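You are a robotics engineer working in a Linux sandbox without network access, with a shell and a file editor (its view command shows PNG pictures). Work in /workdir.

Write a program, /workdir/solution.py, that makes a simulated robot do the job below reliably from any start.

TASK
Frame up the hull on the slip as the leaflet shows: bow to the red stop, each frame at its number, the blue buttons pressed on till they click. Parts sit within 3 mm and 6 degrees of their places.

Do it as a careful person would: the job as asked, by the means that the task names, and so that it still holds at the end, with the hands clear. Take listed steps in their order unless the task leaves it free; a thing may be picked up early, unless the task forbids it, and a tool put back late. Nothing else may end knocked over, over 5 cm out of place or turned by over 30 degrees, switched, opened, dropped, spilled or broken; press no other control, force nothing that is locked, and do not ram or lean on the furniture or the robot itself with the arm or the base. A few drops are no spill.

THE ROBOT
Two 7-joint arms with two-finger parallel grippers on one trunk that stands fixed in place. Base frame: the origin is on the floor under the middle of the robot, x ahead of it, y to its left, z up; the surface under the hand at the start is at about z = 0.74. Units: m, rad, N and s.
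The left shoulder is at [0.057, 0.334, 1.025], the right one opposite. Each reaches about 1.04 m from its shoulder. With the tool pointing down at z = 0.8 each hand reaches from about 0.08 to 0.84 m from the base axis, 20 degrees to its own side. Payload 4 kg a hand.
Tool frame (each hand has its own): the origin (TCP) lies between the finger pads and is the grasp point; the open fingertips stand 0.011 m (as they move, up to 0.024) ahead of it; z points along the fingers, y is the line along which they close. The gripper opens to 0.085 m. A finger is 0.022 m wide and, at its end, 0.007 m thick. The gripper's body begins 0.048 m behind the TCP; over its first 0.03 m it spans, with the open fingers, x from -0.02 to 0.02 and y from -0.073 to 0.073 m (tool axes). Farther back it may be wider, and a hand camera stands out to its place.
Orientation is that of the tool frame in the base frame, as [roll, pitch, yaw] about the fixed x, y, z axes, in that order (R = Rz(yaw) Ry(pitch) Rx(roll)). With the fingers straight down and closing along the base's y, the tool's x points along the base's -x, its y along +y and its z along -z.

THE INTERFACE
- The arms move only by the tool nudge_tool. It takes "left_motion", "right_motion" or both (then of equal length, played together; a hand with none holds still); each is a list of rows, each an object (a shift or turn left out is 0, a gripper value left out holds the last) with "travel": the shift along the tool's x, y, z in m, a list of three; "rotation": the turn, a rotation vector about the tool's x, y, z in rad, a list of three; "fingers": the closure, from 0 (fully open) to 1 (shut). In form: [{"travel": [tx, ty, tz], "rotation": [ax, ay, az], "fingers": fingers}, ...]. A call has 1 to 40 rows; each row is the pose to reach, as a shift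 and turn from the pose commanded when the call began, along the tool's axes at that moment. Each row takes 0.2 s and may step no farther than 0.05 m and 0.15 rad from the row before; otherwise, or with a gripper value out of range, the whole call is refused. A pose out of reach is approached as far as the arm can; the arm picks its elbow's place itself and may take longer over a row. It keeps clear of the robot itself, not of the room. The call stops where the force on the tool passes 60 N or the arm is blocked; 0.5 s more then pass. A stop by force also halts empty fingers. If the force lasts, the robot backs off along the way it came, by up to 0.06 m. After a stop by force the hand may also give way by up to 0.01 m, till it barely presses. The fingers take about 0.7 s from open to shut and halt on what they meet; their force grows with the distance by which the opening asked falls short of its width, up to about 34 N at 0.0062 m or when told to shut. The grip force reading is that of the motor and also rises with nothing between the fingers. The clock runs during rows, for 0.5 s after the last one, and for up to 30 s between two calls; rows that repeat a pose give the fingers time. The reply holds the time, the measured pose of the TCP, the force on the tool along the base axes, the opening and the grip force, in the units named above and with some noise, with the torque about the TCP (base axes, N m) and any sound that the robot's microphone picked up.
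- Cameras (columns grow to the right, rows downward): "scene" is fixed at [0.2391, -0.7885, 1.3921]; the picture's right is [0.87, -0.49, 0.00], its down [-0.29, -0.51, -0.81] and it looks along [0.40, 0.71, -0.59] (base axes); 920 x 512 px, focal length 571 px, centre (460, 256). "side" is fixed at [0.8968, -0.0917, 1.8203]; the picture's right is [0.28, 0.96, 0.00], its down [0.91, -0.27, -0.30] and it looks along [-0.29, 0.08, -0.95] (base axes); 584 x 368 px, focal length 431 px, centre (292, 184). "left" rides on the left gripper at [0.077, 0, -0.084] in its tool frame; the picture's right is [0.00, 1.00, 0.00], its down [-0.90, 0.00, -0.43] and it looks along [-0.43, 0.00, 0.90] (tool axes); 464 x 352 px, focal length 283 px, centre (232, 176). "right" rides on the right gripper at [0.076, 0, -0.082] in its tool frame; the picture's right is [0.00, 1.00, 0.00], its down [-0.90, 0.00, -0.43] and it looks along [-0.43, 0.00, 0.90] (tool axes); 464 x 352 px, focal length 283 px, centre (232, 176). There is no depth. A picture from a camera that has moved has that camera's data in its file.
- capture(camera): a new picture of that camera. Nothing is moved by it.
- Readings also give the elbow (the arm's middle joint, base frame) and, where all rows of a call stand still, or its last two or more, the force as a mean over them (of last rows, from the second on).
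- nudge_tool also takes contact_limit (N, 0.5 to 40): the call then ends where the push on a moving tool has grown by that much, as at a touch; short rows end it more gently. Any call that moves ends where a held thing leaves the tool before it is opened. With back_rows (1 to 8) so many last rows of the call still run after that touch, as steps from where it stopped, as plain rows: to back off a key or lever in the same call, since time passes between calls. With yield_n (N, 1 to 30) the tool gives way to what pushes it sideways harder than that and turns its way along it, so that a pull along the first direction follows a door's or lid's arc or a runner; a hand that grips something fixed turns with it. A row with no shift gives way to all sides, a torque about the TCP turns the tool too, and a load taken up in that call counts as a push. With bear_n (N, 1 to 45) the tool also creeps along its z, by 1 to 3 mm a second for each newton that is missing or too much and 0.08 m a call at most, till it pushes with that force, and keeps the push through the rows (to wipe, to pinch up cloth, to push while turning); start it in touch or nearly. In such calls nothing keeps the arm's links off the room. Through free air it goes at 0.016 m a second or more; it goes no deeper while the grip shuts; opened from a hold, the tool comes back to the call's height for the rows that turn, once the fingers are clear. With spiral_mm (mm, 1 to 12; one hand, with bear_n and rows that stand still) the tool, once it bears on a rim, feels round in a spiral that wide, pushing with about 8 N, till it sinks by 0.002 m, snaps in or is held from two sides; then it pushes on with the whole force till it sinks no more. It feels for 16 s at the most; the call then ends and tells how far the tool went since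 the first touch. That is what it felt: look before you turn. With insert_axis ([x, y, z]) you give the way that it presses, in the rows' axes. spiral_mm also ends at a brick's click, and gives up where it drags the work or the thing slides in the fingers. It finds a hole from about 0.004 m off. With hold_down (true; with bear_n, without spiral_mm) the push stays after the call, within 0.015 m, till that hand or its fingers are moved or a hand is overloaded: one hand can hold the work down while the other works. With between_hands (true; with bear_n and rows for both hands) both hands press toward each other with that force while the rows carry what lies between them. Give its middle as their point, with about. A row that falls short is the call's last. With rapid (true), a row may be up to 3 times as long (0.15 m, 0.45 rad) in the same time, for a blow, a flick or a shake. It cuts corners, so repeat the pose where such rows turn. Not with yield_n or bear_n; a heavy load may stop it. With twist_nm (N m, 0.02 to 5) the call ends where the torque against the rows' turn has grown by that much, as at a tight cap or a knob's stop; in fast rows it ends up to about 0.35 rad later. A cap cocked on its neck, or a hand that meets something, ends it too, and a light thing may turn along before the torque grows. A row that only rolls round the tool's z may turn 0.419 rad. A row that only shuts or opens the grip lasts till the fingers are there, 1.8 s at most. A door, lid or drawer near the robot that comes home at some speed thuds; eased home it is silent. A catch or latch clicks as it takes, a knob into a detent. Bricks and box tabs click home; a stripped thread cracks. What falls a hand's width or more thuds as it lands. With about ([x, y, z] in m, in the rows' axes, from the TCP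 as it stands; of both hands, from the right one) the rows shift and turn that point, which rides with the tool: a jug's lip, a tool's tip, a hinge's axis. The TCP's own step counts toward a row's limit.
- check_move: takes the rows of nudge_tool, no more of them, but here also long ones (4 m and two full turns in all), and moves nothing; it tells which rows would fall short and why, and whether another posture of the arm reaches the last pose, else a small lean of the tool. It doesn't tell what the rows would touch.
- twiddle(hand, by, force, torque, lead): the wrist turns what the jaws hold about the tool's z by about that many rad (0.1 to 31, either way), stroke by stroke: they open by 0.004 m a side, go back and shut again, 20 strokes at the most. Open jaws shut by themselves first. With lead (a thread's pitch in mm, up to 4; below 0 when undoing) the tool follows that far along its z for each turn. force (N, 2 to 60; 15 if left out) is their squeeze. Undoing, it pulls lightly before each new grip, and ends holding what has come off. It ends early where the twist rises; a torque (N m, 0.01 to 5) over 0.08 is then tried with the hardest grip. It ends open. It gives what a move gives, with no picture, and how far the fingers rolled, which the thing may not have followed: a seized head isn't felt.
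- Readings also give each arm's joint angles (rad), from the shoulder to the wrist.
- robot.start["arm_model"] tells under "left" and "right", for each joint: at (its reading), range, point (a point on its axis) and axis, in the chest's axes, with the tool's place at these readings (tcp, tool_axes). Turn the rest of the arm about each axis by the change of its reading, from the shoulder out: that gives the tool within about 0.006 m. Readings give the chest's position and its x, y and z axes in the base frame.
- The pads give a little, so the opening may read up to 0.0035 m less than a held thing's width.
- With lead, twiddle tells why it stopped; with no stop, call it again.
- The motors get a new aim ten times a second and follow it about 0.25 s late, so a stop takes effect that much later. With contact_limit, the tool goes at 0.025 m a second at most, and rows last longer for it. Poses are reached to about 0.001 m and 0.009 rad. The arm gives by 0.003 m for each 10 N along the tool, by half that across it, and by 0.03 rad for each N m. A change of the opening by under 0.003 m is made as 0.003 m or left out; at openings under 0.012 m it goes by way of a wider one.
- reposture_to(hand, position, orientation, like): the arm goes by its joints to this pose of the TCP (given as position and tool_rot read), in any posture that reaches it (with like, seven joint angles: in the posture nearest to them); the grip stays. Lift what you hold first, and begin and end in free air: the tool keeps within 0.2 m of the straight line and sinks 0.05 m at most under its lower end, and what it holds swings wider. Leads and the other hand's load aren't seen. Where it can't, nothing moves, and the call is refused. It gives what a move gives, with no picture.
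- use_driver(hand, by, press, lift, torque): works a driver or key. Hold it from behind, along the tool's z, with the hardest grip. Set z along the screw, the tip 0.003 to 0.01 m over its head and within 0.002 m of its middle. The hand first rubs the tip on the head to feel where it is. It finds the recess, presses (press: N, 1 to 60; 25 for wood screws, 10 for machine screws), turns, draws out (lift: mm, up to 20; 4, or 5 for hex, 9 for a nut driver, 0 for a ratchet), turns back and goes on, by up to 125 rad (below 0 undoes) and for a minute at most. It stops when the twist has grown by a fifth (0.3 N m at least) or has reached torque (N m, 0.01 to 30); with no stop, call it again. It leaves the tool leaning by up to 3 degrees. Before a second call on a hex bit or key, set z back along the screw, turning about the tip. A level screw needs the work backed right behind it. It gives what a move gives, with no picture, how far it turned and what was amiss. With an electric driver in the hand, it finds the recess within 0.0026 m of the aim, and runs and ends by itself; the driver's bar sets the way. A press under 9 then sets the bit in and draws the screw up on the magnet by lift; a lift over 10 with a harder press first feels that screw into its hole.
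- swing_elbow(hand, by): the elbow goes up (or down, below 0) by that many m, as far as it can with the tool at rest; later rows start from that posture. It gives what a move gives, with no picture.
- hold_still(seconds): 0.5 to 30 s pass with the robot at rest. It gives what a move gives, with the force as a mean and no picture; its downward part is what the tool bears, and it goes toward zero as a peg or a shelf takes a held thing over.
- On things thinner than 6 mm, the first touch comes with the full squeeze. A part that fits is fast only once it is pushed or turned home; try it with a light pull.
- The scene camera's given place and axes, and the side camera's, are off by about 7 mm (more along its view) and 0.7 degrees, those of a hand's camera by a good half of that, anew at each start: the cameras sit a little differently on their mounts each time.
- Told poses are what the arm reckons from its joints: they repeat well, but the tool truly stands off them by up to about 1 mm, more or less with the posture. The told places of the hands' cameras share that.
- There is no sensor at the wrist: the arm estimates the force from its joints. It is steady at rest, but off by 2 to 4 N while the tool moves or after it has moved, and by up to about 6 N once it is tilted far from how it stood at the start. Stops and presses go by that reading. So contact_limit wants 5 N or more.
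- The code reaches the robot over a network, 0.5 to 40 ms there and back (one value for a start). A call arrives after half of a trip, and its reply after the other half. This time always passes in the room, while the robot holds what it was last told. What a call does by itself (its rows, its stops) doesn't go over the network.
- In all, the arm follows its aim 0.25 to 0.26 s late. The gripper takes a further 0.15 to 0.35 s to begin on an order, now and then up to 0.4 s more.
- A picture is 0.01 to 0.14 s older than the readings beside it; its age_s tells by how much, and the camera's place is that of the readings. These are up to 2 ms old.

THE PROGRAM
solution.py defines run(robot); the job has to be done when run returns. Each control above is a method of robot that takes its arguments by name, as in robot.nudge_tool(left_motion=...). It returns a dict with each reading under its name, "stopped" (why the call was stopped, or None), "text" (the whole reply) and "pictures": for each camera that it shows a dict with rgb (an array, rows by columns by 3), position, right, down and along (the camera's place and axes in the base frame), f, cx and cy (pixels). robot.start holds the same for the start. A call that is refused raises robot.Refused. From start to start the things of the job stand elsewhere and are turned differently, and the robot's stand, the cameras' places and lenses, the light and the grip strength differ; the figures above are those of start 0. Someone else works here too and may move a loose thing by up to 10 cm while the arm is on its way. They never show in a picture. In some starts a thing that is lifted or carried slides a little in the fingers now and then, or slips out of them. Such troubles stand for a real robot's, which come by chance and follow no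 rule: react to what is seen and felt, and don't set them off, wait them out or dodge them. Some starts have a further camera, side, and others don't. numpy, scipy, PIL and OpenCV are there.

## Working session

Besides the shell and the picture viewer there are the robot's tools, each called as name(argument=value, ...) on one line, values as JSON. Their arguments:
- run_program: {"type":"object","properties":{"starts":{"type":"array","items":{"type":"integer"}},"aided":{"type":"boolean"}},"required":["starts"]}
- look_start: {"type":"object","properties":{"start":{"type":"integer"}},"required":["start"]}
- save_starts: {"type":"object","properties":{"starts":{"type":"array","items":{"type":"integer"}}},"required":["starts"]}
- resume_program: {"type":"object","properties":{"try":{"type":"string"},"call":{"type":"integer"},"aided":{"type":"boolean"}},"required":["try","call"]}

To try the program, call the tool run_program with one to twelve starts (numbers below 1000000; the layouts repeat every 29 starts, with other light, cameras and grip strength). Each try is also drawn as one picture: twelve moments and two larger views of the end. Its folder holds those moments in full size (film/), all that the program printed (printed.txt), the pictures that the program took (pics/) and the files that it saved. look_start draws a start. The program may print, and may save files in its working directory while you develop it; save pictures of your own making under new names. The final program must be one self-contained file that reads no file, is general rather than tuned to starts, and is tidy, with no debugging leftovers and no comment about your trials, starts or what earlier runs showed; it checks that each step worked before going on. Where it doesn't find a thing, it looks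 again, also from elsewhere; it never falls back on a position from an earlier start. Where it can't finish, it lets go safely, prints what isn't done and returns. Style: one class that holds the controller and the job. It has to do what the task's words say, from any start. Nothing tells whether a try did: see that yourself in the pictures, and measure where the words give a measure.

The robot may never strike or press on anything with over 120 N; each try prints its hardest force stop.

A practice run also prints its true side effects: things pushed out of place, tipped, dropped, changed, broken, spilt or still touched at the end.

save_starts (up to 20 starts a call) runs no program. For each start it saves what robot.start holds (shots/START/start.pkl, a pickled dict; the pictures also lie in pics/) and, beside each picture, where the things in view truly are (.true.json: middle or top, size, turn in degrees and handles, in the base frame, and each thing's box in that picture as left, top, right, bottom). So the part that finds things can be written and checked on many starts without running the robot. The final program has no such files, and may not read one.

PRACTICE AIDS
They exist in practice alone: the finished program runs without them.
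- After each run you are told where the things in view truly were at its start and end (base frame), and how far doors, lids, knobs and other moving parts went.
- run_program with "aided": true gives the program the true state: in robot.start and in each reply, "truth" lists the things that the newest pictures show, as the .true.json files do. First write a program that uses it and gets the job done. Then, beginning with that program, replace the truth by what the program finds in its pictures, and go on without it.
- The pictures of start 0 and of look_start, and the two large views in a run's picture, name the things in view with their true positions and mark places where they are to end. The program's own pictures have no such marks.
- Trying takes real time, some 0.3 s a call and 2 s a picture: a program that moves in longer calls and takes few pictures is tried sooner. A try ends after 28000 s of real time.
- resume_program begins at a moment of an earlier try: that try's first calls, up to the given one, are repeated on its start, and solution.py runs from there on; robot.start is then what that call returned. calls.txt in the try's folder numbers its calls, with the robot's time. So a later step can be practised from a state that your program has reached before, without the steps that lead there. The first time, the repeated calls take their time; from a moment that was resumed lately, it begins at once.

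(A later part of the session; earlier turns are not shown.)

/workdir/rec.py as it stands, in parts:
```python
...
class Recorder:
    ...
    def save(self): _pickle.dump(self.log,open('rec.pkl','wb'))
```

run_program(starts=[1000,1001,1002,1003,1004,1005,1006,1007,1008,1009,1010,1011])

```text
start 1000: the program ran to its end; ended at 1271 s after 651 calls; force stops 0; side effects: none; picture: runs/026_start1000/film.png
truly, at the start (base frame, m): building slip middle [0.587, 0.015, 0.763], turned -90.0 degrees; keel middle [0.479, 0.012, 0.785], turned -90.0 degrees; hull frame middle [0.453, 0.364, 0.773], turned -90.0 degrees; hull frame middle [0.577, 0.321, 0.773], turned -90.0 degrees; hull frame middle [0.453, 0.278, 0.773], turned -90.0 degrees; hull frame middle [0.577, 0.407, 0.773], turned -90.0 degrees; hull frame middle [0.577, 0.278, 0.773], turned -90.0 degrees; hull frame middle [0.453, 0.321, 0.773], turned -90.0 degrees; hull frame middle [0.577, 0.364, 0.773], turned -90.0 degrees; hull frame middle [0.453, 0.407, 0.773], turned -90.0 degrees; stringer middle [0.403, 0.02, 0.756], turned -90.0 degrees; stringer middle [0.439, 0.02, 0.756], turned -90.0 degrees; aft deck middle [0.473, -0.303, 0.765], turned -90.0 degrees; fore deck middle [0.653, -0.313, 0.761], turned 153.0 degrees; deck button middle [0.384, -0.179, 0.755], turned -128.0 degrees; deck button middle [0.344, -0.301, 0.748], turned -83.0 degrees
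truly, at the end (base frame, m): building slip middle [0.587, 0.015, 0.763], turned -90.0 degrees; keel middle [0.587, 0.007, 0.805], turned -90.0 degrees; hull frame middle [0.587, 0.167, 0.805], turned -90.0 degrees; hull frame middle [0.587, 0.129, 0.805], turned -90.0 degrees; hull frame middle [0.587, 0.091, 0.805], turned -90.0 degrees; hull frame middle [0.587, 0.053, 0.805], turned -90.0 degrees; hull frame middle [0.587, 0.015, 0.805], turned -90.0 degrees; hull frame middle [0.587, -0.023, 0.805], turned -90.0 degrees; hull frame middle [0.587, -0.061, 0.805], turned -89.0 degrees; hull frame middle [0.587, -0.099, 0.805], turned -90.0 degrees; stringer middle [0.611, 0.034, 0.822], turned -90.0 degrees; stringer middle [0.563, 0.033, 0.822], turned -90.0 degrees; aft deck middle [0.588, 0.097, 0.839], turned -90.0 degrees; fore deck middle [0.587, -0.074, 0.839], turned -90.0 degrees; deck button middle [0.587, 0.148, 0.842], turned -91.0 degrees; deck button middle [0.587, -0.118, 0.842], turned 137.0 degrees
The hull is framed up.

start 1001: the program ran to its end; ended at 1200 s after 618 calls; force stops 0; side effects: none; picture: runs/026_start1001/film.png
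truly, at the start (base frame, m): building slip middle [0.637, 0.015, 0.763], turned -90.0 degrees; keel middle [0.529, 0.012, 0.785], turned -90.0 degrees; hull frame middle [0.503, 0.364, 0.773], turned -90.0 degrees; hull frame middle [0.627, 0.321, 0.773], turned -90.0 degrees; hull frame middle [0.503, 0.278, 0.773], turned -90.0 degrees; hull frame middle [0.627, 0.407, 0.773], turned -90.0 degrees; hull frame middle [0.627, 0.278, 0.773], turned -90.0 degrees; hull frame middle [0.503, 0.321, 0.773], turned -90.0 degrees; hull frame middle [0.627, 0.364, 0.773], turned -90.0 degrees; hull frame middle [0.503, 0.407, 0.773], turned -90.0 degrees; stringer middle [0.424, 0.247, 0.756], turned 95.0 degrees; stringer middle [0.489, 0.02, 0.756], turned -90.0 degrees; aft deck middle [0.523, -0.302, 0.765], turned -90.0 degrees; fore deck middle [0.698, -0.35, 0.763], turned -176.0 degrees; deck button middle [0.399, -0.169, 0.748], turned 118.0 degrees; deck button middle [0.405, -0.298, 0.747], turned -172.0 degrees
truly, at the end (base frame, m): building slip middle [0.637, 0.015, 0.763], turned -90.0 degrees; keel middle [0.637, 0.007, 0.805], turned -90.0 degrees; hull frame middle [0.637, 0.167, 0.805], turned -90.0 degrees; hull frame middle [0.637, 0.129, 0.805], turned -90.0 degrees; hull frame middle [0.637, 0.091, 0.805], turned -90.0 degrees; hull frame middle [0.637, 0.015, 0.805], turned -90.0 degrees; hull frame middle [0.637, -0.023, 0.805], turned -89.0 degrees; hull frame middle [0.637, -0.099, 0.805], turned -90.0 degrees; stringer middle [0.613, 0.034, 0.822], turned 90.0 degrees; stringer middle [0.661, 0.034, 0.822], turned -90.0 degrees; aft deck middle [0.637, 0.096, 0.839], turned -90.0 degrees; fore deck middle [0.638, -0.073, 0.839], turned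 -90.0 degrees; deck button middle [0.637, 0.148, 0.842], turned 172.0 degrees; deck button middle [0.637, -0.118, 0.842], turned 169.0 degrees; tray middle [0.66, -0.61, 0.755], turned -90.0 degrees
The hull is framed up.

start 1002: the program ran to its end; ended at 1317 s after 676 calls; force stops 0; side effects: none; picture: runs/026_start1002/film.png
truly, at the start (base frame, m): building slip middle [0.56, 0.113, 0.763], turned 88.0 degrees; keel middle [0.479, 0.112, 0.785], turned -90.0 degrees; hull frame middle [0.453, 0.464, 0.773], turned -90.0 degrees; hull frame middle [0.577, 0.421, 0.773], turned -90.0 degrees; hull frame middle [0.453, 0.378, 0.773], turned -90.0 degrees; hull frame middle [0.577, 0.507, 0.773], turned -90.0 degrees; hull frame middle [0.577, 0.378, 0.773], turned -90.0 degrees; hull frame middle [0.453, 0.421, 0.773], turned -90.0 degrees; hull frame middle [0.577, 0.464, 0.773], turned -90.0 degrees; hull frame middle [0.453, 0.507, 0.773], turned -90.0 degrees; stringer middle [0.39, 0.005, 0.756], turned -90.0 degrees; stringer middle [0.439, 0.12, 0.756], turned -90.0 degrees; aft deck middle [0.473, -0.203, 0.765], turned -90.0 degrees; fore deck middle [0.615, -0.246, 0.765], turned -77.0 degrees; deck button middle [0.387, -0.285, 0.755], turned -12.0 degrees; deck button middle [0.496, -0.312, 0.755], turned 1.0 degrees
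truly, at the end (base frame, m): building slip middle [0.56, 0.113, 0.763], turned 88.0 degrees; keel middle [0.56, 0.121, 0.805], turned 88.0 degrees; hull frame middle [0.555, -0.038, 0.805], turned -92.0 degrees; hull frame middle [0.556, -0.001, 0.805], turned -92.0 degrees; hull frame middle [0.557, 0.037, 0.805], turned -92.0 degrees; hull frame middle [0.559, 0.075, 0.805], turned -92.0 degrees; hull frame middle [0.56, 0.113, 0.805], turned -92.0 degrees; hull frame middle [0.561, 0.151, 0.805], turned -91.0 degrees; hull frame middle [0.562, 0.189, 0.805], turned -91.0 degrees; hull frame middle [0.563, 0.227, 0.805], turned -92.0 degrees; stringer middle [0.535, 0.095, 0.822], turned -92.0 degrees; stringer middle [0.583, 0.094, 0.822], turned -92.0 degrees; aft deck middle [0.558, 0.032, 0.839], turned 88.0 degrees; fore deck middle [0.563, 0.202, 0.839], turned 88.0 degrees; deck button middle [0.556, -0.02, 0.842], turned -22.0 degrees; deck button middle [0.564, 0.246, 0.842], turned 42.0 degrees
fit_in fore button: it is not where it was
The hull is framed up.

start 1003: the program ran to its end; ended at 1289 s after 657 calls; force stops 0; side effects: none; picture: runs/026_start1003/film.png
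truly, at the start (base frame, m): building slip middle [0.567, 0.037, 0.763], turned 81.0 degrees; keel middle [0.429, 0.012, 0.785], turned -90.0 degrees; hull frame middle [0.403, 0.364, 0.773], turned -90.0 degrees; hull frame middle [0.527, 0.321, 0.773], turned -90.0 degrees; hull frame middle [0.403, 0.278, 0.773], turned -90.0 degrees; hull frame middle [0.527, 0.407, 0.773], turned -90.0 degrees; hull frame middle [0.527, 0.278, 0.773], turned -90.0 degrees; hull frame middle [0.403, 0.321, 0.773], turned -90.0 degrees; hull frame middle [0.527, 0.364, 0.773], turned -90.0 degrees; hull frame middle [0.403, 0.407, 0.773], turned -90.0 degrees; stringer middle [0.353, 0.02, 0.756], turned -90.0 degrees; stringer middle [0.389, 0.02, 0.756], turned -90.0 degrees; aft deck middle [0.423, -0.303, 0.765], turned -90.0 degrees; fore deck middle [0.553, -0.307, 0.765], turned -90.0 degrees; deck button middle [0.335, -0.252, 0.755], turned -150.0 degrees; deck button middle [0.307, -0.355, 0.748], turned -82.0 degrees
truly, at the end (base frame, m): building slip middle [0.567, 0.037, 0.763], turned 81.0 degrees; keel middle [0.568, 0.045, 0.805], turned 81.0 degrees; hull frame middle [0.544, -0.113, 0.805], turned -99.0 degrees; hull frame middle [0.549, -0.076, 0.805], turned -99.0 degrees; hull frame middle [0.555, -0.038, 0.805], turned -99.0 degrees; hull frame middle [0.561, -0.001, 0.805], turned -99.0 degrees; hull frame middle [0.567, 0.037, 0.805], turned -99.0 degrees; hull frame middle [0.573, 0.074, 0.805], turned -99.0 degrees; hull frame middle [0.579, 0.112, 0.805], turned -99.0 degrees; hull frame middle [0.585, 0.149, 0.805], turned -99.0 degrees; stringer middle [0.54, 0.022, 0.822], turned -99.0 degrees; stringer middle [0.588, 0.014, 0.822],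 turned -99.0 degrees; aft deck middle [0.555, -0.043, 0.839], turned 81.0 degrees; fore deck middle [0.581, 0.123, 0.839], turned 81.0 degrees; deck button middle [0.547, -0.095, 0.842], turned -166.0 degrees; deck button middle [0.588, 0.168, 0.842], turned 93.0 degrees
The hull is framed up.

start 1004: the program ran to its end; ended at 1317 s after 691 calls; force stops 0; side effects: none; picture: runs/026_start1004/film.png
truly, at the start (base frame, m): building slip middle [0.576, -0.057, 0.763], turned -90.0 degrees; keel middle [0.429, -0.088, 0.785], turned -90.0 degrees; hull frame middle [0.403, 0.264, 0.773], turned -90.0 degrees; hull frame middle [0.527, 0.221, 0.773], turned -90.0 degrees; hull frame middle [0.403, 0.178, 0.773], turned -90.0 degrees; hull frame middle [0.527, 0.307, 0.773], turned -90.0 degrees; hull frame middle [0.527, 0.178, 0.773], turned -90.0 degrees; hull frame middle [0.403, 0.221, 0.773], turned -90.0 degrees; hull frame middle [0.527, 0.264, 0.773], turned -90.0 degrees; hull frame middle [0.403, 0.307, 0.773], turned -90.0 degrees; stringer middle [0.338, -0.112, 0.756], turned 89.0 degrees; stringer middle [0.389, -0.08, 0.756], turned -90.0 degrees; aft deck middle [0.423, -0.403, 0.765], turned -90.0 degrees; fore deck middle [0.604, -0.43, 0.761], turned -50.0 degrees; deck button middle [0.297, -0.45, 0.748], turned 85.0 degrees; deck button middle [0.3, -0.476, 0.748], turned -94.0 degrees
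truly, at the end (base frame, m): building slip middle [0.576, -0.057, 0.763], turned -90.0 degrees; keel middle [0.576, -0.064, 0.805], turned -90.0 degrees; hull frame middle [0.576, 0.096, 0.805], turned -90.0 degrees; hull frame middle [0.576, 0.058, 0.805], turned -90.0 degrees; hull frame middle [0.576, 0.02, 0.805], turned -91.0 degrees; hull frame middle [0.576, -0.018, 0.805], turned -90.0 degrees; hull frame middle [0.576, -0.056, 0.805], turned -90.0 degrees; hull frame middle [0.576, -0.094, 0.805], turned -90.0 degrees; hull frame middle [0.576, -0.132, 0.805], turned -90.0 degrees; hull frame middle [0.576, -0.17, 0.805], turned 90.0 degrees; stringer middle [0.552, -0.037, 0.822], turned 90.0 degrees; stringer middle [0.6, -0.036, 0.822], turned -90.0 degrees; aft deck middle [0.576, 0.025, 0.839], turned -90.0 degrees; fore deck middle [0.576, -0.144, 0.839], turned -90.0 degrees; deck button middle [0.576, 0.077, 0.842], turned -132.0 degrees; deck button middle [0.576, -0.189, 0.842], turned -48.0 degrees
The hull is framed up.

start 1005: the program ran to its end; ended at 1432 s after 694 calls; force stops 0; side effects: none; picture: runs/026_start1005/film.png
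truly, at the start (base frame, m): building slip middle [0.637, 0.015, 0.763], turned -90.0 degrees; keel middle [0.529, 0.012, 0.785], turned -90.0 degrees; hull frame middle [0.503, 0.364, 0.773], turned -90.0 degrees; hull frame middle [0.627, 0.321, 0.773], turned -90.0 degrees; hull frame middle [0.503, 0.278, 0.773], turned -90.0 degrees; hull frame middle [0.627, 0.407, 0.773], turned -90.0 degrees; hull frame middle [0.627, 0.278, 0.773], turned -90.0 degrees; hull frame middle [0.503, 0.321, 0.773], turned -90.0 degrees; hull frame middle [0.627, 0.364, 0.773], turned -90.0 degrees; hull frame middle [0.503, 0.407, 0.773], turned -90.0 degrees; stringer middle [0.427, -0.04, 0.756], turned 80.0 degrees; stringer middle [0.489, 0.02, 0.756], turned -90.0 degrees; aft deck middle [0.468, -0.239, 0.763], turned 0.0 degrees; fore deck middle [0.695, -0.315, 0.763], turned 101.0 degrees; deck button middle [0.422, -0.358, 0.755], turned -22.0 degrees; deck button middle [0.509, -0.414, 0.755], turned -146.0 degrees
truly, at the end (base frame, m): building slip middle [0.636, 0.015, 0.763], turned -90.0 degrees; keel middle [0.636, 0.008, 0.805], turned -90.0 degrees; hull frame middle [0.636, 0.168, 0.805], turned -90.0 degrees; hull frame middle [0.636, 0.13, 0.805], turned -90.0 degrees; hull frame middle [0.636, 0.092, 0.805], turned -89.0 degrees; hull frame middle [0.636, 0.054, 0.805], turned -89.0 degrees; hull frame middle [0.636, 0.016, 0.805], turned -89.0 degrees; hull frame middle [0.636, -0.022, 0.805], turned -89.0 degrees; hull frame middle [0.636, -0.06, 0.805], turned -89.0 degrees; hull frame middle [0.636, -0.098, 0.805], turned -90.0 degrees; stringer middle [0.612, 0.035, 0.822], turned -90.0 degrees; stringer middle [0.66, 0.036, 0.822], turned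 -90.0 degrees; aft deck middle [0.635, 0.098, 0.839], turned -90.0 degrees; fore deck middle [0.635, -0.072, 0.839], turned -90.0 degrees; deck button middle [0.636, 0.149, 0.842], turned 31.0 degrees; deck button middle [0.636, -0.117, 0.842], turned -113.0 degrees
fit_in starboard stringer: it does not go in
The hull is framed up.

start 1006: the program ran to its end; ended at 1171 s after 595 calls; force stops 0; side effects: none; picture: runs/026_start1006/film.png
truly, at the start (base frame, m): building slip middle [0.587, 0.065, 0.763], turned -90.0 degrees; keel middle [0.479, 0.062, 0.785], turned -90.0 degrees; hull frame middle [0.453, 0.414, 0.773], turned -90.0 degrees; hull frame middle [0.577, 0.371, 0.773], turned -90.0 degrees; hull frame middle [0.453, 0.328, 0.773], turned -90.0 degrees; hull frame middle [0.577, 0.457, 0.773], turned -90.0 degrees; hull frame middle [0.577, 0.328, 0.773], turned -90.0 degrees; hull frame middle [0.453, 0.371, 0.773], turned -90.0 degrees; hull frame middle [0.577, 0.414, 0.773], turned -90.0 degrees; hull frame middle [0.453, 0.457, 0.773], turned -90.0 degrees; stringer middle [0.382, 0.248, 0.756], turned 91.0 degrees; stringer middle [0.439, 0.07, 0.756], turned -90.0 degrees; aft deck middle [0.473, -0.253, 0.765], turned -90.0 degrees; fore deck middle [0.652, -0.261, 0.762], turned -99.0 degrees; deck button middle [0.418, -0.148, 0.755], turned 27.0 degrees; deck button middle [0.379, -0.227, 0.755], turned 84.0 degrees
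truly, at the end (base frame, m): building slip middle [0.587, 0.065, 0.763], turned -90.0 degrees; keel middle [0.587, 0.057, 0.805], turned -90.0 degrees; hull frame middle [0.587, 0.217, 0.805], turned -90.0 degrees; hull frame middle [0.587, 0.179, 0.805], turned -90.0 degrees; hull frame middle [0.587, 0.141, 0.805], turned -90.0 degrees; hull frame middle [0.587, 0.103, 0.805], turned -89.0 degrees; hull frame middle [0.587, 0.065, 0.805], turned -90.0 degrees; hull frame middle [0.587, 0.027, 0.805], turned -89.0 degrees; hull frame middle [0.587, -0.011, 0.805], turned -89.0 degrees; hull frame middle [0.587, -0.049, 0.805], turned -90.0 degrees; stringer middle [0.563, 0.084, 0.822], turned 90.0 degrees; stringer middle [0.611, 0.084, 0.822], turned -90.0 degrees; aft deck middle [0.587, 0.146, 0.839], turned -90.0 degrees; fore deck middle [0.587, -0.023, 0.839], turned -90.0 degrees; deck button middle [0.587, 0.198, 0.842], turned 37.0 degrees; deck button middle [0.587, -0.068, 0.842], turned 98.0 degrees
The hull is framed up.

start 1007: the program ran to its end; ended at 1296 s after 642 calls; force stops 0; side effects: none; picture: runs/026_start1007/film.png
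truly, at the start (base frame, m): building slip middle [0.637, 0.065, 0.763], turned -90.0 degrees; keel middle [0.529, 0.062, 0.785], turned -90.0 degrees; hull frame middle [0.503, 0.414, 0.773], turned -90.0 degrees; hull frame middle [0.627, 0.371, 0.773], turned -90.0 degrees; hull frame middle [0.503, 0.328, 0.773], turned -90.0 degrees; hull frame middle [0.627, 0.457, 0.773], turned -90.0 degrees; hull frame middle [0.627, 0.328, 0.773], turned -90.0 degrees; hull frame middle [0.503, 0.371, 0.773], turned -90.0 degrees; hull frame middle [0.627, 0.414, 0.773], turned -90.0 degrees; hull frame middle [0.503, 0.457, 0.773], turned -90.0 degrees; stringer middle [0.422, 0.212, 0.756], turned 84.0 degrees; stringer middle [0.489, 0.07, 0.756], turned -90.0 degrees; aft deck middle [0.523, -0.252, 0.765], turned -90.0 degrees; fore deck middle [0.671, -0.333, 0.761], turned -108.0 degrees; deck button middle [0.403, -0.255, 0.748], turned -48.0 degrees; deck button middle [0.412, -0.374, 0.747], turned -117.0 degrees
truly, at the end (base frame, m): building slip middle [0.637, 0.065, 0.763], turned -90.0 degrees; keel middle [0.637, 0.057, 0.805], turned -90.0 degrees; hull frame middle [0.637, 0.217, 0.805], turned -90.0 degrees; hull frame middle [0.637, 0.179, 0.805], turned -90.0 degrees; hull frame middle [0.637, 0.142, 0.805], turned -89.0 degrees; hull frame middle [0.637, 0.103, 0.805], turned -89.0 degrees; hull frame middle [0.637, 0.066, 0.805], turned -90.0 degrees; hull frame middle [0.637, 0.027, 0.805], turned -90.0 degrees; hull frame middle [0.637, -0.011, 0.805], turned -89.0 degrees; hull frame middle [0.637, -0.049, 0.805], turned -90.0 degrees; stringer middle [0.661, 0.085, 0.822], turned 90.0 degrees; stringer middle [0.613, 0.085, 0.822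], turned -90.0 degrees; aft deck middle [0.637, 0.147, 0.839], turned -90.0 degrees; fore deck middle [0.637, -0.023, 0.839], turned -91.0 degrees; deck button middle [0.637, -0.068, 0.842], turned 87.0 degrees; deck button middle [0.637, 0.198, 0.842], turned -42.0 degrees
The hull is framed up.

start 1008: the program ran to its end; ended at 1169 s after 608 calls; force stops 0; side effects: none; picture: runs/026_start1008/film.png
truly, at the start (base frame, m): building slip middle [0.537, 0.115, 0.763], turned -90.0 degrees; keel middle [0.429, 0.112, 0.785], turned -90.0 degrees; hull frame middle [0.403, 0.464, 0.773], turned -90.0 degrees; hull frame middle [0.527, 0.421, 0.773], turned -90.0 degrees; hull frame middle [0.403, 0.378, 0.773], turned -90.0 degrees; hull frame middle [0.527, 0.507, 0.773], turned -90.0 degrees; hull frame middle [0.527, 0.378, 0.773], turned -90.0 degrees; hull frame middle [0.403, 0.421, 0.773], turned -90.0 degrees; hull frame middle [0.527, 0.464, 0.773], turned -90.0 degrees; hull frame middle [0.403, 0.507, 0.773], turned -90.0 degrees; stringer middle [0.353, 0.12, 0.756], turned -90.0 degrees; stringer middle [0.389, 0.12, 0.756], turned -90.0 degrees; aft deck middle [0.423, -0.203, 0.765], turned -90.0 degrees; fore deck middle [0.584, -0.264, 0.763], turned -88.0 degrees; deck button middle [0.328, -0.128, 0.755], turned 134.0 degrees; deck button middle [0.307, -0.281, 0.747], turned -109.0 degrees
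truly, at the end (base frame, m): building slip middle [0.537, 0.115, 0.763], turned -90.0 degrees; keel middle [0.537, 0.106, 0.805], turned -90.0 degrees; hull frame middle [0.537, 0.266, 0.805], turned -90.0 degrees; hull frame middle [0.537, 0.228, 0.805], turned -90.0 degrees; hull frame middle [0.537, 0.19, 0.805], turned -90.0 degrees; hull frame middle [0.537, 0.152, 0.805], turned -90.0 degrees; hull frame middle [0.537, 0.114, 0.805], turned -90.0 degrees; hull frame middle [0.537, 0.076, 0.805], turned -90.0 degrees; hull frame middle [0.537, 0.038, 0.805], turned -90.0 degrees; hull frame middle [0.537, 0.0, 0.805], turned -90.0 degrees; stringer middle [0.561, 0.133, 0.822], turned -90.0 degrees; stringer middle [0.513, 0.133, 0.822], turned -90.0 degrees; aft deck middle [0.537, 0.195, 0.839], turned -90.0 degrees; fore deck middle [0.537, 0.026, 0.839], turned -90.0 degrees; deck button middle [0.537, -0.019, 0.842], turned 165.0 degrees; deck button middle [0.537, 0.247, 0.842], turned -96.0 degrees
The hull is framed up.

start 1009: the program ran to its end; ended at 1320 s after 651 calls; force stops 0; side effects: none; picture: runs/026_start1009/film.png
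truly, at the start (base frame, m): building slip middle [0.637, 0.065, 0.763], turned -90.0 degrees; keel middle [0.529, 0.062, 0.785], turned -90.0 degrees; hull frame middle [0.503, 0.414, 0.773], turned -90.0 degrees; hull frame middle [0.627, 0.371, 0.773], turned -90.0 degrees; hull frame middle [0.503, 0.328, 0.773], turned -90.0 degrees; hull frame middle [0.627, 0.457, 0.773], turned -90.0 degrees; hull frame middle [0.627, 0.328, 0.773], turned -90.0 degrees; hull frame middle [0.503, 0.371, 0.773], turned -90.0 degrees; hull frame middle [0.627, 0.414, 0.773], turned -90.0 degrees; hull frame middle [0.503, 0.457, 0.773], turned -90.0 degrees; stringer middle [0.424, -0.028, 0.756], turned 73.0 degrees; stringer middle [0.489, 0.07, 0.756], turned -90.0 degrees; aft deck middle [0.513, -0.295, 0.765], turned -106.0 degrees; fore deck middle [0.724, -0.258, 0.759], turned 53.0 degrees; deck button middle [0.402, -0.224, 0.748], turned -98.0 degrees; deck button middle [0.405, -0.361, 0.747], turned 141.0 degrees
truly, at the end (base frame, m): building slip middle [0.637, 0.065, 0.763], turned -90.0 degrees; keel middle [0.637, 0.056, 0.805], turned -90.0 degrees; hull frame middle [0.637, 0.216, 0.805], turned -90.0 degrees; hull frame middle [0.637, 0.178, 0.805], turned -90.0 degrees; hull frame middle [0.637, 0.14, 0.805], turned -90.0 degrees; hull frame middle [0.637, 0.102, 0.805], turned -91.0 degrees; hull frame middle [0.637, 0.064, 0.805], turned -90.0 degrees; hull frame middle [0.637, 0.026, 0.805], turned -90.0 degrees; hull frame middle [0.637, -0.012, 0.805], turned -90.0 degrees; hull frame middle [0.637, -0.05, 0.805], turned -90.0 degrees; stringer middle [0.613, 0.083, 0.822], turned 90.0 degrees; stringer middle [0.661, 0.083, 0.822], turned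 -90.0 degrees; aft deck middle [0.637, 0.145, 0.839], turned -90.0 degrees; fore deck middle [0.638, -0.024, 0.839], turned -90.0 degrees; deck button middle [0.637, -0.069, 0.842], turned -59.0 degrees; deck button middle [0.637, 0.197, 0.842], turned -154.0 degrees
The hull is framed up.

start 1010: the program ran to its end; ended at 1222 s after 634 calls; force stops 0; side effects: none; picture: runs/026_start1010/film.png
truly, at the start (base frame, m): building slip middle [0.524, 0.063, 0.763], turned 88.0 degrees; keel middle [0.429, 0.012, 0.785], turned -90.0 degrees; hull frame middle [0.403, 0.364, 0.773], turned -90.0 degrees; hull frame middle [0.527, 0.321, 0.773], turned -90.0 degrees; hull frame middle [0.403, 0.278, 0.773], turned -90.0 degrees; hull frame middle [0.527, 0.407, 0.773], turned -90.0 degrees; hull frame middle [0.527, 0.278, 0.773], turned -90.0 degrees; hull frame middle [0.403, 0.321, 0.773], turned -90.0 degrees; hull frame middle [0.527, 0.364, 0.773], turned -90.0 degrees; hull frame middle [0.403, 0.407, 0.773], turned -90.0 degrees; stringer middle [0.353, 0.02, 0.756], turned -90.0 degrees; stringer middle [0.389, 0.02, 0.756], turned -90.0 degrees; aft deck middle [0.423, -0.303, 0.765], turned -90.0 degrees; fore deck middle [0.553, -0.307, 0.765], turned -90.0 degrees; deck button middle [0.34, -0.167, 0.755], turned -128.0 degrees; deck button middle [0.324, -0.308, 0.755], turned 127.0 degrees
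truly, at the end (base frame, m): building slip middle [0.524, 0.063, 0.763], turned 88.0 degrees; keel middle [0.524, 0.071, 0.805], turned 88.0 degrees; hull frame middle [0.519, -0.089, 0.805], turned -92.0 degrees; hull frame middle [0.52, -0.051, 0.805], turned -92.0 degrees; hull frame middle [0.521, -0.014, 0.805], turned -92.0 degrees; hull frame middle [0.523, 0.024, 0.805], turned -92.0 degrees; hull frame middle [0.524, 0.062, 0.805], turned -92.0 degrees; hull frame middle [0.525, 0.1, 0.805], turned -92.0 degrees; hull frame middle [0.527, 0.138, 0.805], turned -92.0 degrees; hull frame middle [0.528, 0.176, 0.805], turned -92.0 degrees; stringer middle [0.5, 0.044, 0.822], turned -92.0 degrees; stringer middle [0.547, 0.043, 0.822], turned -92.0 degrees; aft deck middle [0.522, -0.019, 0.839], turned 89.0 degrees; fore deck middle [0.528, 0.15, 0.839], turned 88.0 degrees; deck button middle [0.519, -0.07, 0.842], turned -93.0 degrees; deck button middle [0.528, 0.196, 0.842], turned -177.0 degrees
The hull is framed up.

start 1011: the program ran to its end; ended at 1202 s after 597 calls; force stops 0; side effects: none; picture: runs/026_start1011/film.png
truly, at the start (base frame, m): building slip middle [0.591, 0.162, 0.763], turned -75.0 degrees; keel middle [0.479, 0.112, 0.785], turned -90.0 degrees; hull frame middle [0.453, 0.464, 0.773], turned -90.0 degrees; hull frame middle [0.577, 0.421, 0.773], turned -90.0 degrees; hull frame middle [0.453, 0.378, 0.773], turned -90.0 degrees; hull frame middle [0.577, 0.507, 0.773], turned -90.0 degrees; hull frame middle [0.577, 0.378, 0.773], turned -90.0 degrees; hull frame middle [0.453, 0.421, 0.773], turned -90.0 degrees; hull frame middle [0.577, 0.464, 0.773], turned -90.0 degrees; hull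 frame middle [0.453, 0.507, 0.773], turned -90.0 degrees; stringer middle [0.382, 0.161, 0.756], turned 92.0 degrees; stringer middle [0.439, 0.12, 0.756], turned -90.0 degrees; aft deck middle [0.473, -0.203, 0.765], turned -90.0 degrees; fore deck middle [0.661, -0.232, 0.759], turned 61.0 degrees; deck button middle [0.389, -0.18, 0.755], turned -90.0 degrees; deck button middle [0.446, -0.308, 0.755], turned 154.0 degrees
truly, at the end (base frame, m): building slip middle [0.591, 0.162, 0.763], turned -75.0 degrees; keel middle [0.593, 0.154, 0.805], turned -75.0 degrees; hull frame middle [0.552, 0.308, 0.805], turned -75.0 degrees; hull frame middle [0.562, 0.271, 0.805], turned -75.0 degrees; hull frame middle [0.572, 0.235, 0.805], turned -75.0 degrees; hull frame middle [0.581, 0.198, 0.805], turned -75.0 degrees; hull frame middle [0.591, 0.161, 0.805], turned -76.0 degrees; hull frame middle [0.601, 0.124, 0.805], turned -76.0 degrees; hull frame middle [0.61, 0.088, 0.805], turned -75.0 degrees; hull frame middle [0.62, 0.051, 0.805], turned -75.0 degrees; stringer middle [0.609, 0.186, 0.822], turned 105.0 degrees; stringer middle [0.563, 0.173, 0.822], turned -75.0 degrees; aft deck middle [0.57, 0.24, 0.839], turned -75.0 degrees; fore deck middle [0.613, 0.076, 0.839], turned -76.0 degrees; deck button middle [0.625, 0.033, 0.842], turned -89.0 degrees; deck button middle [0.557, 0.29, 0.842], turned -131.0 degrees
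The hull is framed up.
```

View /workdir/runs/026_start1001/film.png

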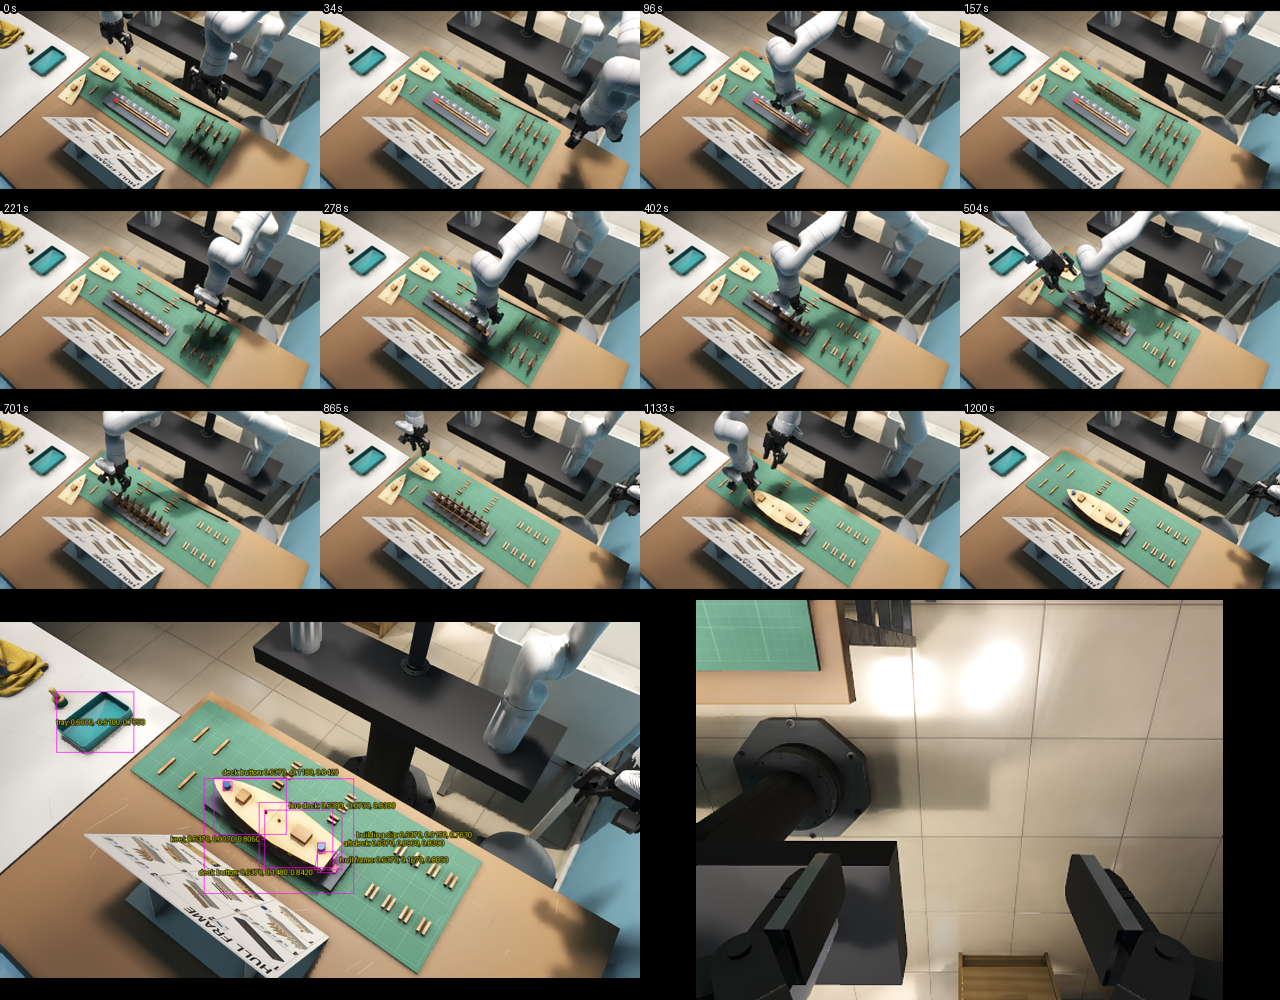

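View /workdir/runs/026_start1005/film.png

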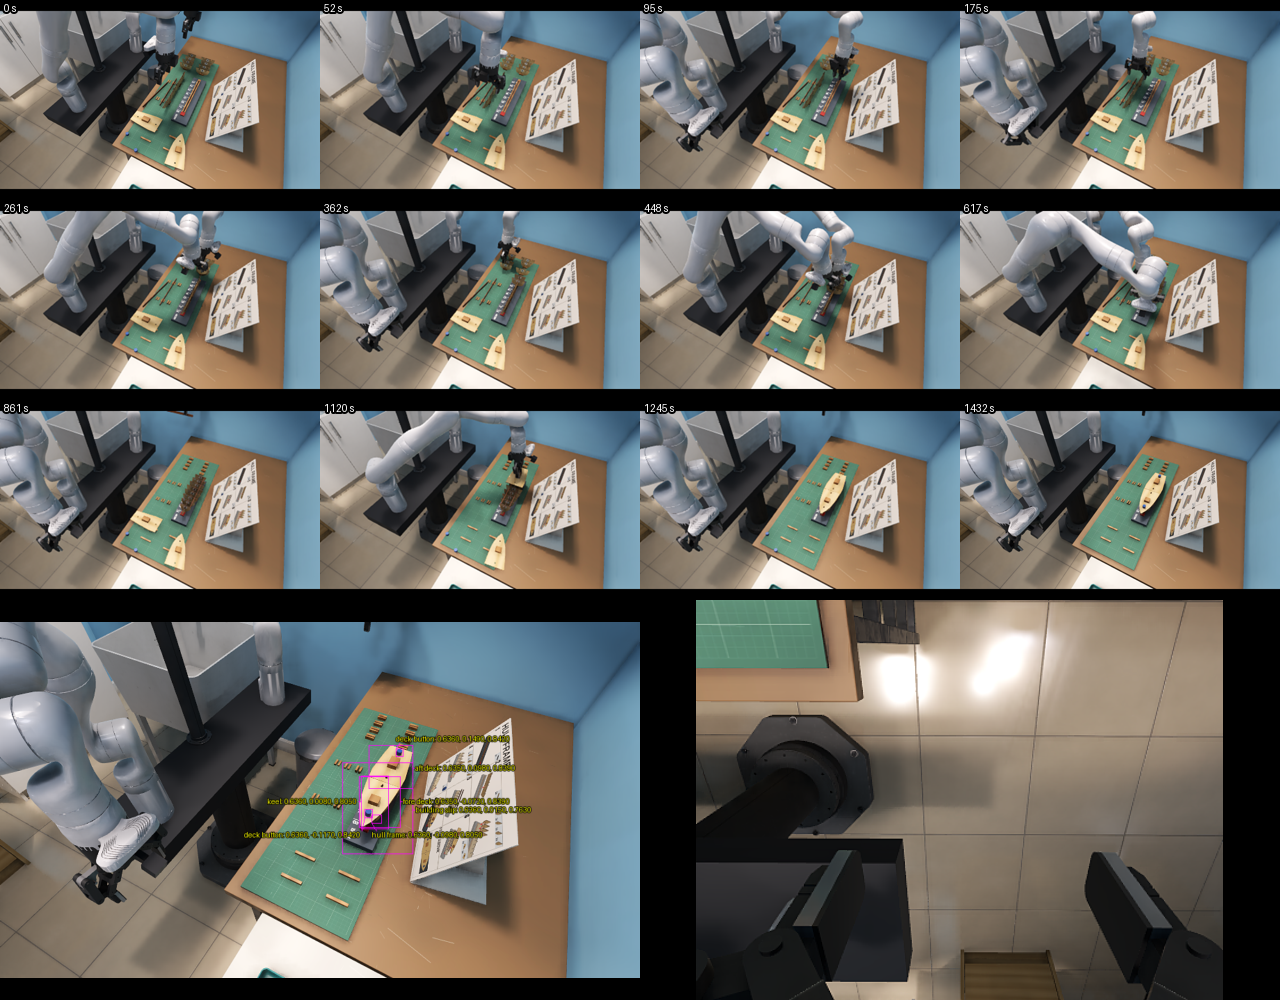

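```bash
cd /workdir; ls runs/026_start1001 runs/026_start1001/film; ls runs/026_start1001/pics | tail -8; head -5 runs/026_start1001/calls.txt; for s in 1000 1001 1002 1003 1004 1005 1006 1007 1008 1009 1010 1011; do echo $s $(grep -ci 'snap' runs/026_start$s/calls.txt) $(grep -ci 'left the tool' runs/026_start$s/calls.txt) $(grep -ci thud runs/026_start$s/calls.txt); done
```

```text
runs/026_start1001:
calls.txt
film
film.png
pics
printed.txt
solution.py

runs/026_start1001/film:
00_0s.png
01_34s.png
02_96s.png
03_157s.png
04_221s.png
05_278s.png
06_402s.png
07_504s.png
08_701s.png
09_865s.png
10_1133s.png
11_1200s.png
655_left.json
655_left.png
658_left.json
658_left.png
663_right.json
663_right.png
666_right.json
666_right.png
1 8.5 s reposture_to
2 18.2 s reposture_to
3 19.2 s hold_still
4 19.2 s capture
5 25.0 s reposture_to
1000 0 0 0
1001 0 0 0
1002 0 0 0
1003 0 0 0
1004 0 0 0
1005 0 0 0
1006 0 0 0
1007 0 0 0
1008 0 0 0
1009 0 0 0
1010 0 0 0
1011 0 0 0
```

```bash
cd /workdir && python - <<'E'
from PIL import Image, ImageDraw
import glob,os
def last(s,n):
    f=sorted(glob.glob(f'runs/026_start{s}/pics/*.png'),key=lambda p:int(os.path.basename(p).split('_')[0]))
    return f[-n:]
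im=Image.new('RGB',(464*3,352*3))
for i,f in enumerate(last(1001,4)):
    im.paste(Image.open(f).resize((696,528),Image.LANCZOS),((i%2)*696,(i//2)*528))
im.save('tmp/v1001.png')
im=Image.new('RGB',(464*4,352*3))
for i,s in enumerate(range(1000,1012)):
    p=Image.open(last(s,4)[1]).convert('RGB'); ImageDraw.Draw(p).text((4,4),str(s),fill=(255,0,0)); im.paste(p,((i%4)*464,(i//4)*352))
im.save('tmp/vend.png')
E
cat runs/026_start1005/printed.txt runs/026_start1002/printed.txt
```

```text
fit_in starboard stringer: it does not go in
The hull is framed up.
fit_in fore button: it is not where it was
The hull is framed up.
```

View /workdir/tmp/v1001.png

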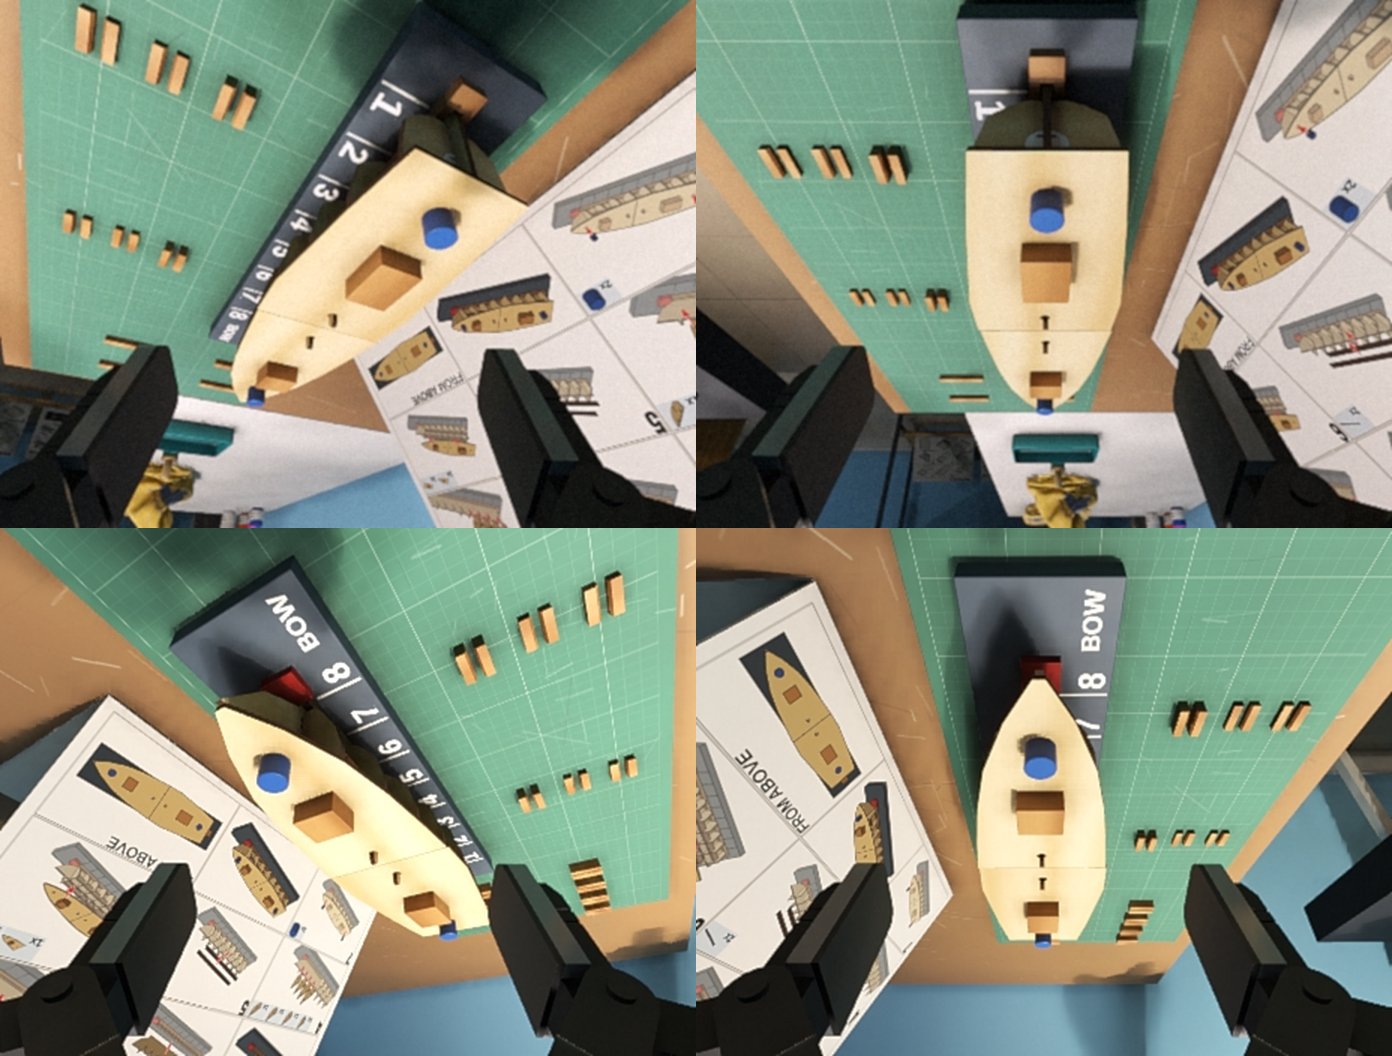

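View /workdir/tmp/vend.png

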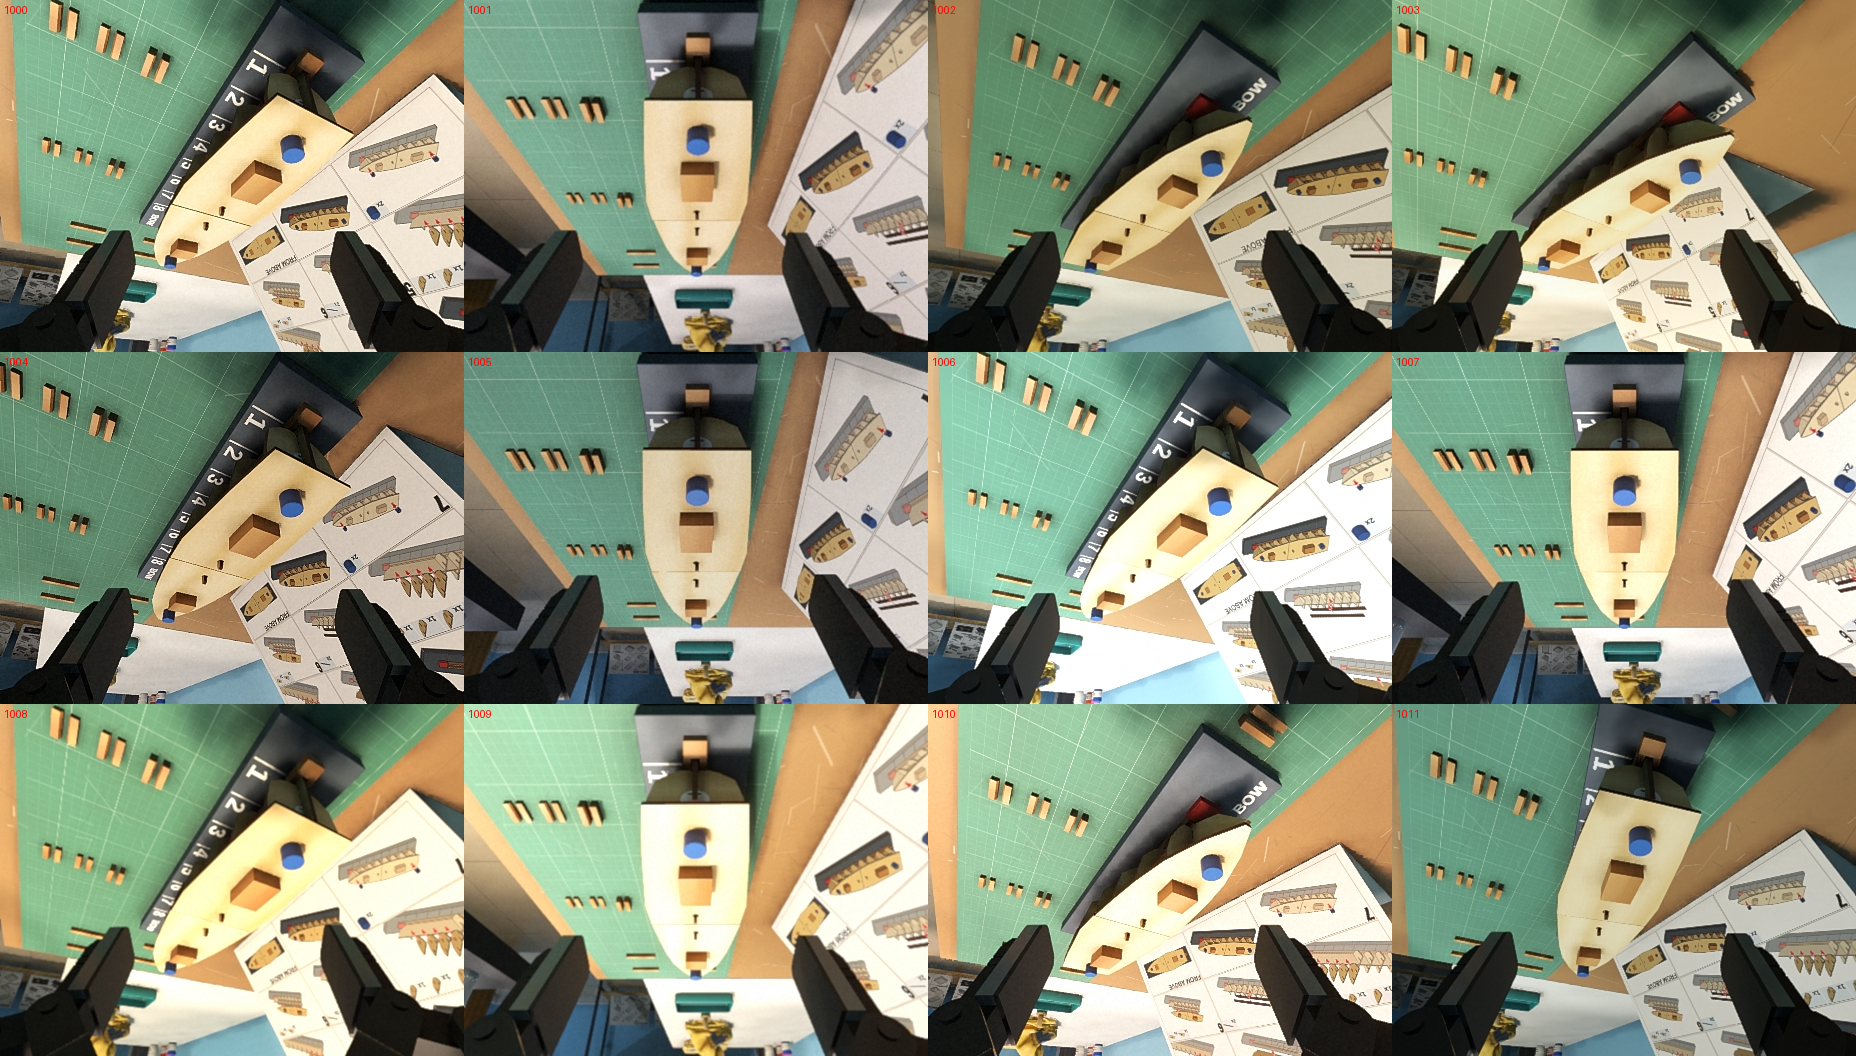

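```bash
cd /workdir && python - <<'E'
from PIL import Image
p=Image.open('runs/026_start1001/film/09_865s.png'); print(p.size)
w,h=p.size
p.crop((int(w*.28),int(h*.38),int(w*.62),int(h*.82))).resize((1100,800),Image.LANCZOS).save('tmp/v1001b.png')
E
```

```text
(640, 400)
```

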